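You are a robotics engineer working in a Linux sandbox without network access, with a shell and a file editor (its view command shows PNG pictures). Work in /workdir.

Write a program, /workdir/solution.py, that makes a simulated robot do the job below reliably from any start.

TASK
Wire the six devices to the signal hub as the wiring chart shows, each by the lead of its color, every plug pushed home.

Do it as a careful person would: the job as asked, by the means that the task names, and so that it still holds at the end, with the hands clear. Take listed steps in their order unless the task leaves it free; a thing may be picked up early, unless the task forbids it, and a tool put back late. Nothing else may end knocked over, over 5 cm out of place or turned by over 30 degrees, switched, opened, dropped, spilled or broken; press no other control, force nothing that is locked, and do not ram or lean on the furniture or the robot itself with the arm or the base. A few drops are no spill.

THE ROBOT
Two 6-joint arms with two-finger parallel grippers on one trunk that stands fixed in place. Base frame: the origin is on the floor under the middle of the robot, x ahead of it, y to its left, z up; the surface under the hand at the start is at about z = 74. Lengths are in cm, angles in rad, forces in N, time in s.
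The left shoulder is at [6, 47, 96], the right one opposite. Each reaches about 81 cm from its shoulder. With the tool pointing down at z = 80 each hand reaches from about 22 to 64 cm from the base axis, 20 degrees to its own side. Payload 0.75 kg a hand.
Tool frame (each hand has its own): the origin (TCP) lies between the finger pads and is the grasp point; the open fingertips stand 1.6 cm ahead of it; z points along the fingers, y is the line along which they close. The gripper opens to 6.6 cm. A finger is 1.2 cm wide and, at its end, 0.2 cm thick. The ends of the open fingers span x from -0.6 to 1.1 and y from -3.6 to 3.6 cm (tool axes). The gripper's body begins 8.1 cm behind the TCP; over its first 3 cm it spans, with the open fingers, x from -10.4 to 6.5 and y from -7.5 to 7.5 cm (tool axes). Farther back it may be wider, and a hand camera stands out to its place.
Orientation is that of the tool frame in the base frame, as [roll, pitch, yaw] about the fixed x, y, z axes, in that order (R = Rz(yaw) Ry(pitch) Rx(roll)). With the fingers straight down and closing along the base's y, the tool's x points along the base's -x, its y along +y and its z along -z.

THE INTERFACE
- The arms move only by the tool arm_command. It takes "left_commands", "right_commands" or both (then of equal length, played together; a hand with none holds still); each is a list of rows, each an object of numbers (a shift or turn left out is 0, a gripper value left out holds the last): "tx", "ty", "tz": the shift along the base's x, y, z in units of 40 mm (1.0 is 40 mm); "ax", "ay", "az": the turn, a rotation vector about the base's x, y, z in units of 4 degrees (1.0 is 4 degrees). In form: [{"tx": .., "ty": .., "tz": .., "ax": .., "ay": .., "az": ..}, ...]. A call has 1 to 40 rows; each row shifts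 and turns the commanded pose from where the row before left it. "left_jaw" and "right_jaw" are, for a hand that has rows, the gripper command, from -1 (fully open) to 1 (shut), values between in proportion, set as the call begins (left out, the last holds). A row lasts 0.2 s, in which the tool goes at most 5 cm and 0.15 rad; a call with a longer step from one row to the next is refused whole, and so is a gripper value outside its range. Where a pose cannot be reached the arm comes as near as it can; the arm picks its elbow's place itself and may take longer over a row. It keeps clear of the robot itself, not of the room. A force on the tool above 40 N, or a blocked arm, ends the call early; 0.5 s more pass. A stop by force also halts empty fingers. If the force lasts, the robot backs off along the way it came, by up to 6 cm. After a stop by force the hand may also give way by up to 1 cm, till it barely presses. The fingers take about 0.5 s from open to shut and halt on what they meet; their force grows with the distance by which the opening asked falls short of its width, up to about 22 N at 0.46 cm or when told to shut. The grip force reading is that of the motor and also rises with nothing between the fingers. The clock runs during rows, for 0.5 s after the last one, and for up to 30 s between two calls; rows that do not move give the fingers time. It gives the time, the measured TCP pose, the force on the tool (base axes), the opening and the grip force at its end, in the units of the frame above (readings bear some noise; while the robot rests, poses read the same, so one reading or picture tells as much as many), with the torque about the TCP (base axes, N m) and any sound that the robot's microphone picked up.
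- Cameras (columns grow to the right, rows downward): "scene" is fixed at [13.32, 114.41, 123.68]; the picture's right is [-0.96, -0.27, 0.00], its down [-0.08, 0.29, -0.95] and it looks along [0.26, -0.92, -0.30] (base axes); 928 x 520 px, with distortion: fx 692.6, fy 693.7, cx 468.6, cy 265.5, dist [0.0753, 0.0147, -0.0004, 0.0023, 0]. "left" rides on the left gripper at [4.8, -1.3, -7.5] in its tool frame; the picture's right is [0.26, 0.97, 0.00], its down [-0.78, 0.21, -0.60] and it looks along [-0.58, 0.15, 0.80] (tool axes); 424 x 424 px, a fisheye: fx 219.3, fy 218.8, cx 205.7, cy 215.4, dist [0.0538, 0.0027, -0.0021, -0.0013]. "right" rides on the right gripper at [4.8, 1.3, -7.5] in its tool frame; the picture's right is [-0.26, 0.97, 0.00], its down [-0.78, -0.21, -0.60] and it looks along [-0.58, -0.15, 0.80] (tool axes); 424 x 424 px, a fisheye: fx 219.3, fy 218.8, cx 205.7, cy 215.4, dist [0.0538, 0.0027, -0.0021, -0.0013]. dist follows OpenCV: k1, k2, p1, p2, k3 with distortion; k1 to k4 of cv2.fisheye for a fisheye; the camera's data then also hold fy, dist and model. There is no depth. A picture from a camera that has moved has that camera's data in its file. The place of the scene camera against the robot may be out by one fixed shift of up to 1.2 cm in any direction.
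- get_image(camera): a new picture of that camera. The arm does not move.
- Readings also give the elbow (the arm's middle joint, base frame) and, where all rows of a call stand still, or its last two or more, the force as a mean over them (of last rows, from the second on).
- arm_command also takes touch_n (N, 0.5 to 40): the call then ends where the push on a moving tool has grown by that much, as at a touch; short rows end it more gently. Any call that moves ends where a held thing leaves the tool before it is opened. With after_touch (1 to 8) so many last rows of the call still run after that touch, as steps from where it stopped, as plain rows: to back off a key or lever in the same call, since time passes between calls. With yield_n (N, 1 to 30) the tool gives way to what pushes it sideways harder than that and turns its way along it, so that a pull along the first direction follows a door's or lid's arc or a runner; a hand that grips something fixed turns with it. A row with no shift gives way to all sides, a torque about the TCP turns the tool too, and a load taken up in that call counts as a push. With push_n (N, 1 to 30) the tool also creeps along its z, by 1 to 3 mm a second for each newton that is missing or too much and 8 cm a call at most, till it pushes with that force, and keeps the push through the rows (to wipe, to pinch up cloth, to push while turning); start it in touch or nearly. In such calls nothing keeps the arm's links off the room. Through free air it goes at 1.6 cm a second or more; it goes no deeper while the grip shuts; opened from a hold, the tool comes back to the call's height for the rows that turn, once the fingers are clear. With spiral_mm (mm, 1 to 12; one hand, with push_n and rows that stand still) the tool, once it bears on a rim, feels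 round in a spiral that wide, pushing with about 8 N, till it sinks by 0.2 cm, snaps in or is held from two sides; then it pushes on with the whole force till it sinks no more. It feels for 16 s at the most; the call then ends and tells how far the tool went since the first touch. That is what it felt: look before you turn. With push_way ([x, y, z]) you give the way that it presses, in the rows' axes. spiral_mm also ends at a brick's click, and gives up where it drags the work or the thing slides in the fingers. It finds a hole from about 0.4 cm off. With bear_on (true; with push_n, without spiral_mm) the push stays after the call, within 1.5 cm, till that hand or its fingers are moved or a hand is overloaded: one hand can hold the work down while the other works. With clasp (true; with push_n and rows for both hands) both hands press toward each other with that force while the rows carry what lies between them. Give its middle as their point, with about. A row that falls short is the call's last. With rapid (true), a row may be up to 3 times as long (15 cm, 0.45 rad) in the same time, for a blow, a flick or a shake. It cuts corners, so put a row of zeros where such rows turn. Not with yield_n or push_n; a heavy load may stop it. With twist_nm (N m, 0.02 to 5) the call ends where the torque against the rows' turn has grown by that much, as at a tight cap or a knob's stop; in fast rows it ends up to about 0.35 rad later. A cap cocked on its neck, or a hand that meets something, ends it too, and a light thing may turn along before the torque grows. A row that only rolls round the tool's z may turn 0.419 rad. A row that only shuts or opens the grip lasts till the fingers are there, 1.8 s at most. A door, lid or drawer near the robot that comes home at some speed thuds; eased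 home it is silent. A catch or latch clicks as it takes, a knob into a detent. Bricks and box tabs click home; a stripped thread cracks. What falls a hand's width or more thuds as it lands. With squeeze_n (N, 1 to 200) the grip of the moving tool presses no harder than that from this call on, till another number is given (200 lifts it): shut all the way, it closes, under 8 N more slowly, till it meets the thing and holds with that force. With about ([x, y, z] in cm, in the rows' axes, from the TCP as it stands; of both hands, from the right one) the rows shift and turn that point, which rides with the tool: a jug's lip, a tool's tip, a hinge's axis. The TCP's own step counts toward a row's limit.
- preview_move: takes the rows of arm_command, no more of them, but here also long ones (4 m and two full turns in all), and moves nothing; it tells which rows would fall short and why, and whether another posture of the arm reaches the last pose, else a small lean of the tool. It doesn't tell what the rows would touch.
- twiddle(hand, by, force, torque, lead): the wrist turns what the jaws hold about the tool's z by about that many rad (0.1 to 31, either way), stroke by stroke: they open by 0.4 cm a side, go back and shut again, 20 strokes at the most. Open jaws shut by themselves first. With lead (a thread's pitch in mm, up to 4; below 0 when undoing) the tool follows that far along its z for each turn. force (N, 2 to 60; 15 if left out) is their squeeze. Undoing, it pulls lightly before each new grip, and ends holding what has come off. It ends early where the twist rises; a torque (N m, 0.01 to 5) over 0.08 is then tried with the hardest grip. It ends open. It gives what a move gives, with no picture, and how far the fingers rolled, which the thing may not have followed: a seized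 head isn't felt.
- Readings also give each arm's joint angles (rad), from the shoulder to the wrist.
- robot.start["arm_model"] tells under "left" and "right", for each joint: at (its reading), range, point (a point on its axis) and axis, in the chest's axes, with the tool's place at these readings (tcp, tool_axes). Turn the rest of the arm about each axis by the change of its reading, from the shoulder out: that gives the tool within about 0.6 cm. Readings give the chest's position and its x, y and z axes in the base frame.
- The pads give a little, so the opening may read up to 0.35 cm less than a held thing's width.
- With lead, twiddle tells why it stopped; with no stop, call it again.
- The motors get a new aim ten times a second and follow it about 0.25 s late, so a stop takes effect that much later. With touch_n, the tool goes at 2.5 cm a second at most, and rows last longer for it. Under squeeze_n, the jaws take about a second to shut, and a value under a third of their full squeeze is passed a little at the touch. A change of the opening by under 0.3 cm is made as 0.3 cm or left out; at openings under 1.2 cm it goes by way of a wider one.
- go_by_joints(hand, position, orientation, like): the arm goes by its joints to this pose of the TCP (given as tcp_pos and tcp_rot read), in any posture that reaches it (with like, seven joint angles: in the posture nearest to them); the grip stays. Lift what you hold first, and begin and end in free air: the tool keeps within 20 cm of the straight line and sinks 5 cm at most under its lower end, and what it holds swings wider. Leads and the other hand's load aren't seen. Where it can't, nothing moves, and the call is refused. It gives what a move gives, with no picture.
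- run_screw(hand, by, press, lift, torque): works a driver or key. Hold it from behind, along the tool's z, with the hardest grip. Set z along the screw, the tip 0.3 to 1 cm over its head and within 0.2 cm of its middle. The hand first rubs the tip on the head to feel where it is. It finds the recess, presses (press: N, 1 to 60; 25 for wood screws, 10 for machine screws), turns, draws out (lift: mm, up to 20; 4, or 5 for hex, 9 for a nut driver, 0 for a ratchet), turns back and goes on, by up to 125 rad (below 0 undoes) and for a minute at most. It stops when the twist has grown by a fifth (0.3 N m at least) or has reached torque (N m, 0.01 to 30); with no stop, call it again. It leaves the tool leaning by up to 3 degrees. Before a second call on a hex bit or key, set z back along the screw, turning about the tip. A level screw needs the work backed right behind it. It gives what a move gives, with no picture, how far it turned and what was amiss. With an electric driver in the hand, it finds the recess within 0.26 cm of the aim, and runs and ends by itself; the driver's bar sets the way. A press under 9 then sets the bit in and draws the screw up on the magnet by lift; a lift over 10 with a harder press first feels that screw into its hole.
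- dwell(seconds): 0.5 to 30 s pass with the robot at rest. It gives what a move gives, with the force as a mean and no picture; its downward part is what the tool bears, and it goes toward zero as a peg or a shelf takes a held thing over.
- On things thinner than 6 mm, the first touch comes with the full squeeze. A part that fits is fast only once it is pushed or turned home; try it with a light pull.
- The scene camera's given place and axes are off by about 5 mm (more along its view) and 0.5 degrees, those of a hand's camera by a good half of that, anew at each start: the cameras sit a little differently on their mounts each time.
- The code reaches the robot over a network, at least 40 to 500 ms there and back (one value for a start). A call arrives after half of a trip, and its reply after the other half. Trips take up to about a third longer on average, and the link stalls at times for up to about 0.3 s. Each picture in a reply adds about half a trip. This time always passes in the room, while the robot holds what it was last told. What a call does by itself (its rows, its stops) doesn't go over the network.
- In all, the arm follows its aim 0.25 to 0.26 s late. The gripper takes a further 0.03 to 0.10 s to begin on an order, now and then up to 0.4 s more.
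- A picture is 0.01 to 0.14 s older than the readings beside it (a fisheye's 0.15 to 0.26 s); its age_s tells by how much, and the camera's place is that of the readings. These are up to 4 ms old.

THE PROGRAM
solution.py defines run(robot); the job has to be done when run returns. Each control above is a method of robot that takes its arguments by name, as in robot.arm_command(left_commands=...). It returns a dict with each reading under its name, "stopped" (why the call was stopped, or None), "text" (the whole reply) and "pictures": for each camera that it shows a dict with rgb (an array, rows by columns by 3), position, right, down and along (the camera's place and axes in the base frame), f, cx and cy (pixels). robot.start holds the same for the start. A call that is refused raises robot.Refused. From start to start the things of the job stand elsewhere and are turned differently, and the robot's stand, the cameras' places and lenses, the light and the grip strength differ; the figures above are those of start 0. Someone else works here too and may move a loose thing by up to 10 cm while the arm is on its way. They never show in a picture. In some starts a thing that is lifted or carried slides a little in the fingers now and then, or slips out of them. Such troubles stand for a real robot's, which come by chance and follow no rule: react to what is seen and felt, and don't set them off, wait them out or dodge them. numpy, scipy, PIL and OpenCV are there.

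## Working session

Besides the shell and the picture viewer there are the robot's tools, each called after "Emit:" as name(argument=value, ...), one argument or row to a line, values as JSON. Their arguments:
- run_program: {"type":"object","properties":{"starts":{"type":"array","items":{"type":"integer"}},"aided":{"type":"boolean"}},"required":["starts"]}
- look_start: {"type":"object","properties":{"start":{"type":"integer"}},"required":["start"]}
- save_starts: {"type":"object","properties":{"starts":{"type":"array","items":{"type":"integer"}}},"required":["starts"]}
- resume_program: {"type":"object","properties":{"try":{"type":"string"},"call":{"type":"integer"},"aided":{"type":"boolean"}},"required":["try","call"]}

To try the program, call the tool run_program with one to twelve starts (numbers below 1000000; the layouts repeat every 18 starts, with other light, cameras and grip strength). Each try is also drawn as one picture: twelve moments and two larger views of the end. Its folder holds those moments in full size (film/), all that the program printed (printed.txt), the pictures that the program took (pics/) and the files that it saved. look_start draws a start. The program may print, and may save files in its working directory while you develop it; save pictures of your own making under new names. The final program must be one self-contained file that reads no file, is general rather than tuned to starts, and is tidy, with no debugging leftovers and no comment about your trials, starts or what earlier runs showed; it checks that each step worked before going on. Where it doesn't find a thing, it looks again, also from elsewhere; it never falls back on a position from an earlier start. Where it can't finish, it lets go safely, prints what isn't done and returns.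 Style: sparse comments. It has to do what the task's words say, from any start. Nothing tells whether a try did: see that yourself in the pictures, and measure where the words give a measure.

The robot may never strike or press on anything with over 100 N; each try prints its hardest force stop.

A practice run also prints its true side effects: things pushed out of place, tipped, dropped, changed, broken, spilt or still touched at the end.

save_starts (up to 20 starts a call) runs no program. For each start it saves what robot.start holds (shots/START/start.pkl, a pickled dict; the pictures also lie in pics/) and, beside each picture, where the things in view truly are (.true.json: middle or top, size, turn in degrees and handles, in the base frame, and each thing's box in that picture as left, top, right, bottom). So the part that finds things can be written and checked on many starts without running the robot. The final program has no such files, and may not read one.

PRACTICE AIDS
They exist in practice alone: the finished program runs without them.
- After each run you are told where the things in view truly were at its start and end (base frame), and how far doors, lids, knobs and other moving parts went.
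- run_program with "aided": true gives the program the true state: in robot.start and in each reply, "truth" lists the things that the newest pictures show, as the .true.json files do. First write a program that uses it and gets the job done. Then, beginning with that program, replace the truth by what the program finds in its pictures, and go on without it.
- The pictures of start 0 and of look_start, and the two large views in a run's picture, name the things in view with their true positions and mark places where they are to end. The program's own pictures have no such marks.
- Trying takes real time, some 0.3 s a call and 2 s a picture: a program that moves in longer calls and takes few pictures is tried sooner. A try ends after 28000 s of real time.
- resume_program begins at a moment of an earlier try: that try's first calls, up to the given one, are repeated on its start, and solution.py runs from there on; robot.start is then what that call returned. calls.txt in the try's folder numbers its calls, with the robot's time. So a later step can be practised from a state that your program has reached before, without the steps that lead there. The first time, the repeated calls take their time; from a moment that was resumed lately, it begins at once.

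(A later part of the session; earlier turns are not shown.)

```bash
cd /workdir && cp solution.py old/final_v3.py && sed -n 1,560p solution.py
```

```text
"""Wires six devices to a signal hub as the wiring chart shows.

The hand cameras find the socket row, which then serves as the frame for all poses and corrects the arms' readings.
The chart is read by matching its rows to the printed labels. Lead by lead, each plug is found, gripped, lined up,
felt into its socket and pushed home; at the end every socket is looked at again.
"""
import itertools

import cv2
import numpy as np
from scipy import ndimage
from scipy.optimize import linear_sum_assignment, minimize
from scipy.spatial.transform import Rotation as Rot

# Panel frame: x into the sockets' face, y along the row to the left, z up from the socket row.
SOCKET_Y = np.array([32.5, 24.5, 16.5, 8.5, 5.1, 1.7, -1.7, -5.1, -8.5, -16.5, -24.5, -32.5])
IS_PORT = np.array([0] * 3 + [1] * 6 + [0] * 3)
SOCKETS = np.stack([np.where(IS_PORT, -0.08, -0.16), SOCKET_Y, np.zeros(12)], 1)
RAIL_HOLES = np.array([[-0.025, 1.27 * (i + 0.5), -3.92] for i in range(-28, 28)])
TABLE = -4.475
PANEL_GUESS = np.array([52.0, 0.0, 74.0 - TABLE])
DEG = np.pi / 180
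# Tool frame, y measured outward from the pad: three edges of a finger, and its whole outline from the camera.
FINGER_EDGES = np.array([[[0.55, -0.04, 1.54], [-0.12, -0.06, 1.49]], [[-0.12, -0.06, 1.49], [-2.09, 0.48, -4.0]],
                         [[0.79, 0.25, 1.5], [1.49, 1.66, -1.9]]])
FINGER_HULL = np.array([[0.7, -0.05, 1.6], [-0.15, -0.06, 1.55], [-2.2, 0.45, -4.0], [-2.5, 0.8, -8.0], [1.6, 0.6, -4.0],
                        [0.8, 0.27, 1.55], [1.55, 1.7, -1.9], [1.6, 2.9, -3.0], [1.0, 4.2, -4.0], [1.0, 4.2, -8.0]])
STIFFNESS = np.array([200.0, 170.0, 240.0, 60.0, 60.0, 30.0])
DEAD_BAND = np.array([4.8, 0.28, 8.7, 2.2, 2.0, 5.3]) * 1e-3
WRIST_TO_TCP = 20.0


class Failed(Exception):
    pass


def rotvec(v):
    return cv2.Rodrigues(np.asarray(v, float))[0]


def log_rot(m):
    return Rot.from_matrix(m).as_rotvec()


def level_frame(yaw, pitch=0.0, roll=0.0):
    return rotvec([0, 0, yaw]) @ rotvec([0, pitch, 0]) @ rotvec([roll, 0, 0])


def hand_frame(yaw, tilt, roll=0.0):
    """Tool axes with the fingers down and leaning forward by tilt along the heading yaw."""
    return level_frame(yaw, 0, roll) @ rotvec([0, -tilt, 0]) @ np.diag([-1.0, 1.0, -1.0])


def camera_axes(picture):
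    return Rot.from_matrix(np.array([picture['right'], picture['down'], picture['along']]).T).as_matrix()


def wrap(a):
    return (a + np.pi) % (2 * np.pi) - np.pi


def solve(residuals, prior, start=None, rounds=8, scale=2.0):
    """Robust least squares with a zero-mean prior of the given spreads; gives the fit and its covariance."""
    prior = np.asarray(prior, float)
    x = np.zeros(len(prior)) if start is None else np.array(start, float)
    for _ in range(rounds):
        r = residuals(x)
        jac = np.stack([(residuals(x + 1e-5 * e) - r) / 1e-5 for e in np.eye(len(x))], 1)
        w = 1 / (1 + (r / scale) ** 2)
        info = jac.T @ (jac * w[:, None]) + np.diag(prior ** -2.0)
        step = np.linalg.solve(info, jac.T @ (w * r) + x / prior ** 2)
        x = x - step
        if np.abs(step / prior).max() < 1e-3:
            break
    return x, np.linalg.inv(info)


class View:
    """A fisheye picture with the pose of the tool that carries the camera."""

    def __init__(self, picture, mount, tcp, axes, opening):
        self.rgb = np.asarray(picture['rgb'], np.float32)
        self.gray = self.rgb.mean(2)
        self.focal = np.array([picture['f'], picture['fy']])
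        self.centre = np.array([picture['cx'], picture['cy']])
        self.dist = np.asarray(picture['dist'], float)
        self.mount, self.opening = mount, opening
        self.place(tcp, axes)
        self.mask_fingers()

    def place(self, tcp, axes):
        self.tcp, self.axes = tcp, axes
        self.eye, self.look = tcp + axes @ self.mount[0], axes @ self.mount[1]

    def bend(self, t):
        k = self.dist
        return 1 + t * t * (k[0] + t * t * (k[1] + t * t * (k[2] + t * t * k[3])))

    def project(self, points, nudge=None):
        eye, look = self.eye, self.look
        if nudge is not None:
            turn = rotvec(nudge[3:])
            eye, look = self.tcp + nudge[:3] + turn @ (eye - self.tcp), turn @ look
        c = (np.asarray(points, float) - eye) @ look
        r = np.hypot(c[..., 0], c[..., 1]) + 1e-9
        t = np.minimum(np.arctan2(r, c[..., 2]), 1.6)
        return c[..., :2] * (t * self.bend(t) / r)[..., None] * self.focal + self.centre

    def inside(self, pixels, margin=3):
        size = np.array(self.gray.shape[::-1]) - 1
        return (((pixels > margin) & (pixels < size - margin)).all(-1)
                & (np.linalg.norm(pixels - self.centre, axis=-1) < 1.13 * self.focal[0] - margin))

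    def sample(self, pixels, image=None, mode=cv2.INTER_CUBIC):
        uv = pixels.astype(np.float32)
        return cv2.remap(self.gray if image is None else image, uv[..., 0], uv[..., 1], mode)

    def finger_points(self, points, side):
        return self.tcp + (points * [1, side, 1] + [0, side * self.opening / 2, 0]) @ self.axes.T

    def mask_fingers(self):
        mask = np.zeros(self.gray.shape, np.uint8)
        for side in (-1, 1):
            outline = self.project(self.finger_points(FINGER_HULL, side))
            cv2.fillConvexPoly(mask, cv2.convexHull(outline.round().astype(np.int32)), 1)
        self.fingers = cv2.dilate(mask, np.ones((3, 3)))

    def clear(self, pixels, margin=3):
        u, v = np.moveaxis(np.clip(pixels.round().astype(int), 0, np.array(self.gray.shape[::-1]) - 1), -1, 0)
        return self.inside(pixels, margin) & (self.fingers[v, u] == 0)

    def nudge(self, v):
        self.place(self.tcp + v[:3], rotvec(v[3:]) @ self.axes)


def find_edges(view, image, points, normals, reach):
    """For each outline point the nearby step down (in colour, any step) across it: pixel, direction, height."""
    pixels = view.project(points)
    way = view.project(points + 0.02 * normals) - pixels
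    way /= np.linalg.norm(way, axis=1, keepdims=True)
    along = np.stack([-way[:, 1], way[:, 0]], 1)
    steps = np.arange(-reach - 1.5, reach + 1.6, 0.5)
    lines = pixels[:, None] + steps[None, :, None] * way[:, None]
    profile = np.mean([view.sample(lines + s * along[:, None], image) for s in (-1, 0, 1)], 0)
    drop = profile[:, :-4] - profile[:, 4:]
    if drop.ndim == 3:
        drop = np.linalg.norm(drop, axis=2)
    steps = steps[2:-2]
    peak = (drop[:, 1:-1] >= drop[:, :-2]) & (drop[:, 1:-1] >= drop[:, 2:])
    best = np.argmax(peak * drop[:, 1:-1] * np.exp(-0.5 * (steps[1:-1] / reach) ** 2), 1) + 1
    rows = np.arange(len(points))
    a, b, c = drop[rows, best - 1], drop[rows, best], drop[rows, best + 1]
    offset = steps[best] + 0.5 * np.clip((a - c) / (2 * (a - 2 * b + c) - 1e-6), -1, 1)
    return pixels + offset[:, None] * way, way, b * peak[rows, best - 1] * view.inside(pixels)


def fit_mount(view):
    """The camera's true place on the gripper, from where it sees the fingers' edges."""
    spans = [(a, b, np.linspace(0.1, 0.9, n)[:, None]) for (a, b), n in zip(FINGER_EDGES, (5, 14, 14))]
    points, ahead, inner = (np.vstack([view.finger_points(p, side) for side in (-1, 1)]) for p in (
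        np.vstack([a + t * (b - a) for a, b, t in spans]), np.vstack([b + 0 * t for a, b, t in spans]),
        np.tile([0, 0.9, -1], (33, 1))))
    image, start, fits = -60 * np.log(view.gray + 15), (view.tcp, view.axes), []
    normals = np.cross(ahead - points, points - view.eye)
    normals *= np.sign(((points - inner) * normals).sum(1))[:, None] / np.linalg.norm(normals, axis=1)[:, None]
    shifts = np.array(list(itertools.product(np.linspace(-1.5, 1.5, 27), repeat=3)))
    inside, outside = (view.sample(view.project(points + s * normals - shifts[:, None]), image, cv2.INTER_LINEAR)
                       for s in (-0.1, 0.1))
    for guess in shifts[np.argsort(np.tanh((outside - inside) / 20).mean(1))[:4]]:
        x = np.r_[guess, 0, 0, 0]
        for reach in (5, 3, 2, 1.5):
            view.nudge(x)
            edges, way, height = find_edges(view, image, points, normals, reach)
            view.place(*start)
            weight = np.clip(height / 15, 0, 1)
            x, _ = solve(lambda v: ((view.project(points, v) - edges) * way).sum(1) * weight / (0.2 * reach),
                         [0.3] * 3 + [0.004] * 3, x, rounds=4, scale=1)
        fits.append((np.mean((np.abs(((view.project(points, x) - edges) * way).sum(1)) < 0.5) & (weight > 0.3)), x))
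    _, x = max(fits, key=lambda f: f[0])
    view.nudge(x)
    mount = start[1].T @ (view.eye - start[0]), start[1].T @ view.look
    view.place(*start)
    return mount


def face_grid(centre, half_y, half_z, per_cm):
    ny, nz = int(round(half_y * per_cm)), int(round(half_z * per_cm))
    z, y = np.meshgrid(-np.arange(-nz, nz + 1) / per_cm, -np.arange(-ny, ny + 1) / per_cm, indexing='ij')
    return np.stack([np.zeros_like(y), y, z], -1) + centre


def disc_template(radii, shades, per_cm):
    n = int(np.ceil(radii[-1] * per_cm))
    r = np.hypot(*np.mgrid[-n:n + 1, -n:n + 1]) / per_cm
    t = np.full_like(r, shades[-1])
    for radius, shade in list(zip(radii, shades))[-2::-1]:
        w = np.clip((radius - r) * per_cm / 1.5 + 0.5, 0, 1)
        t = t * (1 - w) + shade * w
    return t.astype(np.float32)


PER_CM = 16
DOT = disc_template([0.3, 0.9], [0, 1], PER_CM)
RING = disc_template([0.3, 0.78, 1.1], [0, 1, 0.2], PER_CM)
EYE = disc_template([0.3, 0.55], [0, 1], PER_CM)
HOLE = disc_template([0.2, 0.42], [0, 1], PER_CM)


def find_marks(view, template, centre, half_y, half_z, least, contrast):
    """Places on the panel's face near centre that look like the template: rows of y, z, likeness."""
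    half = template.shape[0] // 2 / PER_CM
    pixels = view.project(face_grid(centre, half_y + half, half_z + half, PER_CM))
    image = view.sample(pixels)
    like = cv2.matchTemplate(image, template, cv2.TM_CCOEFF_NORMED)
    flat = template - template.mean()
    depth = cv2.matchTemplate(image, flat / (flat ** 2).sum(), cv2.TM_CCORR)
    unseen = cv2.matchTemplate((~view.clear(pixels)).astype(np.float32), np.ones_like(template), cv2.TM_CCORR)
    peak = (like == cv2.dilate(like, np.ones((7, 7)))) & (like > least) & (depth > contrast) & (unseen < 0.5)
    found = []
    for i, j in np.argwhere(peak[1:-1, 1:-1]) + 1:
        di, dj = [(a - c) / (2 * (a - 2 * like[i, j] + c) - 1e-9)
                  for a, c in ((like[i - 1, j], like[i + 1, j]), (like[i, j - 1], like[i, j + 1]))]
        found.append([centre[1] - (j + dj - like.shape[1] // 2) / PER_CM,
                      centre[2] - (i + di - like.shape[0] // 2) / PER_CM, like[i, j]])
    return np.array(found).reshape(-1, 3)


def match_row(marks):
    """The largest set of marks (y, z, likeness, is a port) that fits the socket row: {socket: mark}."""
    best, best_score = {}, 0
    for a, b in itertools.combinations(range(len(marks)), 2):
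        dy, dz = marks[a, :2] - marks[b, :2]
        if abs(dy) < 2.2 or abs(dz / dy) > 0.4:
            continue
        for i, j in itertools.chain(zip(range(11), range(1, 12)), zip(range(1, 12), range(11))):
            if (IS_PORT[i] != marks[a, 3] or IS_PORT[j] != marks[b, 3] or abs(marks[a, 0] - SOCKET_Y[i]) > 18
                    or not 0.6 < dy / (SOCKET_Y[i] - SOCKET_Y[j]) < 1.6):
                continue
            row = {i: a, j: b}
            for n in sorted(set(range(12)) - {i, j}, key=lambda n: abs(SOCKET_Y[n] - SOCKET_Y[i])):
                near = sorted(row, key=lambda m: abs(SOCKET_Y[m] - SOCKET_Y[n]))[:3]
                y = np.polyval(np.polyfit(SOCKET_Y[near], marks[[row[m] for m in near], 0], 1), SOCKET_Y[n])
                z = np.polyval(np.polyfit(*marks[list(row.values()), :2].T, 1), y)
                gap = abs(SOCKET_Y[near[0]] - SOCKET_Y[n])
                miss = np.hypot((marks[:, 0] - y) / (0.3 + 0.2 * gap), (marks[:, 1] - z) / (0.2 + 0.03 * gap))
                miss[marks[:, 3] != IS_PORT[n]] = 9
                if miss.min() < 1 and miss.argmin() not in row.values():
                    row[n] = miss.argmin()
            if len(row) > best_score:
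                best, best_score = row, len(row)
    return best


def first_fix(view):
    """Finds the socket row anywhere ahead; gives the nudge that brings the view's pose onto the panel frame."""
    marks = np.vstack([np.c_[m, np.full(len(m), kind)] for kind, m in enumerate(
        find_marks(view, t, np.zeros(3), 50, 11, 0.68, 25) for t in (DOT, RING))])
    row = match_row(marks)
    if len(row) < 7 or len(set(IS_PORT[list(row)])) < 2:
        return None
    points = SOCKETS[list(row)]
    pixels = view.project(np.c_[np.zeros(len(row)), marks[list(row.values()), :2]])
    x, _ = solve(lambda v: (view.project(points, v) - pixels).ravel() / 0.3, [8, 8, 0.6, 0.15, 0.15, 0.15], rounds=25)
    return x if np.median(np.linalg.norm(view.project(points, x) - pixels, axis=1)) < 0.6 else None


def panel_fix(view, prior, empty):
    """The nudge that fits the view to the empty sockets and the rail's holes, the surest marks first."""
    marks = [(i, SOCKETS[i], RING if IS_PORT[i] else DOT, 0.75, 25, 0.2) for i in empty]
    marks += [(-1, p, HOLE, 0.68, 12, 0.4) for p in RAIL_HOLES]
    marks = [m for m in marks if np.linalg.norm(m[1] - view.eye) < (33 if m[0] < 0 else 45)
             and abs(m[1][1] - view.eye[1]) < -2.2 * view.eye[0] and view.clear(view.project(m[1]), 0)]
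    start, root = (view.tcp, view.axes), np.linalg.cholesky(prior)
    x, cov, seen = np.zeros(6), prior, []

    def window(point):
        sight = point - view.eye
        on_face = ((np.eye(3) - np.outer(sight / sight[0], [1, 0, 0]))[1:]
                   @ np.c_[np.eye(3), np.cross(np.eye(3), point - view.tcp).T])
        return 2.5 * np.sqrt(np.diag(on_face @ cov @ on_face.T)) + 0.15

    while marks:
        doubt = np.array([window(m[1])[0] / (0.8 if m[3] <= 0.7 else 3.0) for m in marks])
        if doubt.min() > 1:
            break
        now = doubt <= max(0.6, np.sort(doubt)[:3].max() * (doubt.min() > 0.6))
        for n in np.flatnonzero(now):
            index, point, template, least, contrast, noise = marks[n]
            size = window(point)
            wide = index >= 0 and size.max() >= 0.7
            found = find_marks(view, template if wide or index < 0 else EYE, point, *size, least, contrast)
            if len(found):
                cost = (((found[:, :2] - point[1:]) / size) ** 2).sum(1) - 5 * found[:, 2]
                seen.append((index, point, view.project(np.r_[point[0], found[cost.argmin(), :2]]), noise))
            elif wide and least > 0.7:
                marks[n], now[n] = (index, point, template, 0.7, contrast, noise), False
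        marks = list(itertools.compress(marks, ~now))
        if seen:
            points, pixels, noise = (np.array([s[k] for s in seen]) for k in (1, 2, 3))
            view.place(*start)
            x, cov = solve(lambda v: ((view.project(points, root @ v) - pixels) / noise[:, None]).ravel(), np.ones(6), x)
            cov = root @ cov @ root.T
            view.nudge(root @ x)
    good = [s[0] for s in seen if np.linalg.norm(view.project(s[1]) - s[2]) < 3 * s[3]]
    view.place(*start)
    sockets = [i for i in good if i >= 0]
    return dict(sockets=sockets, holes=len(good) - len(sockets), cov=cov, nudge=root @ x, surprise=np.linalg.norm(x),
                sound=len(good) + 3 * len(sockets) >= 7 and len(good) > 0.6 * len(seen))


class Chain:
    """Kinematics of one arm in the base frame."""

    def __init__(self, model, chest):
        self.used = [i for i, (low, high) in enumerate(model['range']) if high > low]
        self.at, self.range = np.array(model['at'])[self.used], np.array(model['range'])[self.used]
        self.points = np.array(model['point'])[self.used] + chest
        self.axes = np.array(model['axis'])[self.used]
        self.axes /= np.linalg.norm(self.axes, axis=1, keepdims=True)
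        self.tcp = np.array(model['tcp']) + chest
        self.tool = Rot.from_matrix(np.array(model['tool_axes']).T).as_matrix()

    def forward(self, q):
        turn, shift, axes, points = np.eye(3), np.zeros(3), [], []
        for axis, point, angle in zip(self.axes, self.points, q - self.at):
            axes.append(turn @ axis)
            points.append(turn @ point + shift)
            step = rotvec(axis * angle)
            turn, shift = turn @ step, shift + turn @ (point - step @ point)
        tcp, axes = turn @ self.tcp + shift, np.array(axes)
        return tcp, turn @ self.tool, np.vstack([np.cross(axes, tcp - np.array(points)).T, axes.T])

    def inverse(self, tcp, tool, q):
        weight = np.array([1, 1, 1, 20, 20, 20])
        for _ in range(40):
            p, r, jac = self.forward(q)
            miss = np.r_[tcp - p, log_rot(tool @ r.T)] * weight
            if np.linalg.norm(miss) < 3e-3:
                break
            jac = jac * weight[:, None]
            step = np.linalg.solve(jac.T @ jac + 0.05 * np.eye(6), jac.T @ miss)
            q = q + step * min(1, 0.5 / np.abs(step).max())
            q[2] = max(q[2], 0.45)
        return q, np.linalg.norm(miss)


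def eased(length, speed):
    """Shares of a way that slow down at its end, so that the soft joints do not swing past."""
    pieces = [0.25]
    while sum(pieces) < length:
        pieces.append(min(2 * pieces[-1], speed))
    return np.cumsum(pieces[::-1]) / sum(pieces)


class Arm:
    """One arm, posed in the panel frame.

    A Kalman filter holds what the readings lack: the joints' offsets, the panel's shift and turn, and a local rest.
    """
    LOCAL = np.array([0.1] * 3 + [0.3 * DEG] * 3)

    def __init__(self, robot, side):
        start = robot.start
        self.robot, self.side, self.sign = robot, side, 1 if side == 'left' else -1
        self.chain = Chain(start['arm_model'][side], np.array(start['chest position']))
        self.state = np.zeros(18)
        self.cov = np.diag(np.r_[np.array([1, 0.5, 0.7, 3.5, 2.5, 2.5]) * DEG, 8, 8, 0.35, 0.003, 0.003, 0.05,
                                 self.LOCAL] ** 2)
        self.lead, self.heard = np.zeros(6), ''
        self.read(start)
        picture = start['pictures'][side]
        self.given_mount = (self.read_axes.T @ (picture['position'] - self.read_tcp),
                            self.read_axes.T @ camera_axes(picture))
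        self.mount = fit_mount(View(picture, self.given_mount, np.zeros(3), np.eye(3), self.opening))

    def read(self, reply):
        self.q = np.array(reply[self.side + '_joint angles'])[self.chain.used]
        self.opening = reply[self.side + '_opening']
        self.force = np.array(reply[self.side + '_force'])
        self.heard += reply.get('heard') or ''
        self.note(np.array(reply[self.side + '_tcp_pos']), Rot.from_euler('xyz', reply[self.side + '_tcp_rot']).as_matrix())

    def note(self, read_tcp, read_axes):
        self.read_tcp, self.read_axes = read_tcp, read_axes
        p, r, _ = self.chain.forward(self.q)
        self.mismatch = read_tcp - p - PANEL_GUESS, read_axes @ r.T

    def pose(self, q=None):
        p, r, _ = self.chain.forward((self.q if q is None else q) + self.state[:6])
        turn = rotvec(self.state[9:12])
        return (turn @ (p + self.mismatch[0] + self.state[6:9]) + self.state[12:15],
                rotvec(self.state[15:]) @ turn @ self.mismatch[1] @ r)

    def joints_for(self, tcp, axes):
        """Joint angles for a pose, always with the wrist bent to the same side; None where it is out of reach."""
        turn = rotvec(self.state[9:12])
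        p = turn.T @ (tcp - self.state[12:15]) - self.state[6:9] - self.mismatch[0]
        r = self.mismatch[1].T @ turn.T @ rotvec(-self.state[15:]) @ axes
        q, miss = self.chain.inverse(p, r, self.q + self.state[:6])
        if q[4] < self.state[4]:
            q[3:] = q[3:] * [1, -1, 1] + [np.pi, 0, np.pi]
        q = np.r_[q[:3], wrap(q[3:])] - self.state[:6]
        return q if miss < 0.3 else None

    def ease(self, poses):
        """How far these neighbouring poses keep from the joints' limits and from a straight wrist."""
        joints = [self.joints_for(*pose) for pose in poses]
        if any(q is None for q in joints):
            return -1
        joints = np.array(joints)
        room = np.minimum(joints - self.chain.range[:, 0], self.chain.range[:, 1] - joints)
        return min(room[:, 3::2].min(), 4 * room.min(), joints[:, 4].min(), 1.5 - np.ptp(joints[:, 3::2], axis=0).max())

    def look(self):
        picture = self.robot.get_image(camera=self.side)['pictures'][self.side]
        axes = camera_axes(picture) @ self.given_mount[1].T
        self.note(picture['position'] - axes @ self.given_mount[0], axes)
        return View(picture, self.mount, *self.pose(), self.opening)

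    def sensitivity(self):
        panel = np.eye(6)
        panel[:3, 3:] = np.cross(np.eye(3), self.pose()[0]).T
        return np.c_[self.chain.forward(self.q + self.state[:6])[2], panel, np.eye(6)]

    def learn(self, view, nudge, cov):
        """Takes in a fix of the view's pose, and moves the view there."""
        h = self.sensitivity()
        prior = h @ self.cov @ h.T
        gain = self.cov @ h.T @ np.linalg.inv(prior)
        view.nudge(nudge)
        for _ in range(4):
            tcp, axes = self.pose()
            self.state += gain @ np.r_[view.tcp - tcp, log_rot(view.axes @ axes.T)]
        rest = np.eye(18) - gain @ h
        self.cov = rest @ self.cov @ rest.T + gain @ cov @ gain.T

    def see(self, empty, view=None):
        view, h = view or self.look(), self.sensitivity()
        view.fix = panel_fix(view, h @ self.cov @ h.T, empty)
        if view.fix['sound']:
            self.learn(view, view.fix['nudge'], view.fix['cov'])
        return view

    def call(self, control, **arguments):
        try:
            reply = control(**arguments)
        except self.robot.Refused as refusal:
            raise Failed(str(refusal)) from None
        before = self.q
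        self.read(reply)
        keep = np.exp(-np.linalg.norm((self.q - before) * [3, 3, 3, 1, 1, 1]) - 0.02)
        fade = np.r_[np.ones(12), np.full(6, keep)]
        self.state *= fade
        self.cov = self.cov * np.outer(fade, fade) + np.diag(np.r_[np.zeros(12), (1 - keep ** 2) * self.LOCAL ** 2])
        if reply['stopped']:
            self.lead = np.zeros(6)
        return reply

    def command(self, rows, opening=None, **options):
        if opening is not None:
            options[self.side + '_jaw'] = float(np.clip(1 - opening / 3.3, -1, 1))
        return self.call(self.robot.arm_command, **{self.side + '_commands': rows}, **options)

    def go_by_joints(self, q):
        tcp, axes, _ = self.chain.forward(q)
        like = np.zeros(7)
        like[self.chain.used] = q
        self.lead = np.zeros(6)
        return self.call(self.robot.go_by_joints, hand=self.side, like=like.tolist(),
                         position=(tcp + self.mismatch[0] + PANEL_GUESS).tolist(),
                         orientation=Rot.from_matrix(self.mismatch[1] @ axes).as_euler('xyz').tolist())

    def way(self, q0, q1, shares):
        """Joint angles along a straight line of the TCP; the wrist turns evenly and stays bent while it swings."""
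        p0, p1 = self.chain.forward(q0)[0], self.chain.forward(q1)[0]
        for share in shares:
            q = q0 + share * (q1 - q0)
            q[4] += max(min(0.45, 0.4 * abs(q1[3] - q0[3])) - q[4], 0) * abs(np.sin(np.pi * share)) ** 0.5
            for _ in range(3):
                p, _, jac = self.chain.forward(q)
                jac = jac[:3, :3]
                q[:3] += np.linalg.solve(jac.T @ jac + 4 * np.eye(3), jac.T @ (p0 + share * (p1 - p0) - p))
            yield q

    def move(self, tcp, axes, **options):
        q = self.joints_for(tcp, axes)
        if q is None:
            raise Failed('out of reach')
        if self.q[4] < 0.03 and np.abs(q - self.q).max() > 1:
            self.go_by_joints(np.r_[self.q[:3], q[3], 0.4, self.q[5] + self.q[3] - q[3]])
        return self.follow(q, **options)

    def follow(self, q1, speed=3.0, force=None, in_air=False, **options):
        """Goes to joint angles, leading each joint by its friction and by what the wanted force bends it."""
        q0 = self.q
        (p0, r0, _), (p1, r1, jac) = self.chain.forward(q0), self.chain.forward(q1)
        length = max(np.linalg.norm(p1 - p0), speed / 0.1 * np.linalg.norm(log_rot(r1 @ r0.T)),
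                     speed / 0.16 * np.abs(q1 - q0).max(), 0.3 * (force is not None))
        far = np.linalg.norm(p1 - p0) > 4 or np.abs(q1 - q0).max() > 0.5
        shares = eased(length, speed)
        path = [q0] + list(self.way(q0, q1, shares))
        rates = q1 - (path[-min(4, len(path))] if far else q0)
        band = DEAD_BAND.copy()
        band[1] *= np.linalg.norm((p1 - WRIST_TO_TCP * r1[:, 2] - self.chain.points[1])[:2])
        lead = np.where(np.abs(rates) > 5e-4, np.sign(rates) * band, np.clip(self.lead, -band, band))
        if force is not None:
            lead = lead + jac[:3].T @ force / 100 / STIFFNESS
        aims = [self.chain.forward(q + self.lead + s * (lead - self.lead))[:2] for q, s in zip(path, np.r_[0, shares])]
        rows = []
        for (pa, ra), (pb, rb) in zip(aims, aims[1:]):
            step = np.r_[(pb - pa) / 4, log_rot(rb @ ra.T) / DEG / 4]
            count = int(max(np.linalg.norm(step[:3]) / 1.2, np.linalg.norm(step[3:]) / 2.1)) + 1
            rows += [dict(zip(('tx', 'ty', 'tz', 'ax', 'ay', 'az'), map(float, step / count)))] * count
        for first in range(0, len(rows), 40):
            reply = self.command(rows[first:first + 40], **options)
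            if reply['stopped']:
                return reply
        short = q1 - self.q
        if np.linalg.norm((jac @ short) * [1, 1, 1, 15, 15, 15]) > 2.8 or np.abs(short).max() > 0.4:
            self.lead = np.zeros(6)
        elif force is None:
            doubt = np.where(np.abs(self.q - q0) > 2e-3, 1.0 if far else 0.6, 0.0)
            self.lead = lead + short - doubt * np.clip(short, *np.array([-1, 1]) * (0.03 if far else 0.006))
            if in_air:
                self.lead = np.clip(self.lead, -1.5 * band - 0.002, 1.5 * band + 0.002)
        else:
            self.lead = lead + short
        return reply


# Plug frame: origin in the middle of the body, x toward the pin.
BODY = np.array([1.575, 0.735, 0.735])
ROUNDING = 0.24
SLEEVE = [1.2, 0.5, 0.27]
TIP = BODY[0] + 1.0
HOMES = np.c_[np.full(12, -1.7), SOCKETS[:, 1:]]
EDGE_SHRINK = 0.22
COLOURS = {'red': (1, -0.5, -0.5), 'yellow': (0.5, 0.5, -1), 'green': (-0.5, 1, -0.5), 'blue': (-0.5, -0.5, 1),
           'white': (1 / 3, 1 / 3, 1 / 3), 'black': (-1 / 3, -1 / 3, -1 / 3)}


def crosses_box(eye, points, half):
    way = points - eye
    with np.errstate(divide='ignore', invalid='ignore'):
        a, b = (-half - eye) / way, (half - eye) / way
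    return np.minimum(a, b).max(1) < np.maximum(a, b).min(1)


def plug_outline(eye, step=0.17):
    """Points on a plug's outline as seen from eye, with their outward normals, all in the plug frame."""
    core = BODY - ROUNDING
    points, normals = [], []
    for a in range(3):
        b, c = (a + 1) % 3, (a + 2) % 3
        for sb, sc in itertools.product((-1, 1), repeat=2):
            if (sb * eye[b] > core[b]) == (sc * eye[c] > core[c]):
                continue
            corner = np.zeros(3)
            corner[b], corner[c] = sb * core[b], sc * core[c]
            normal = np.cross(np.eye(3)[a], corner - eye)
```

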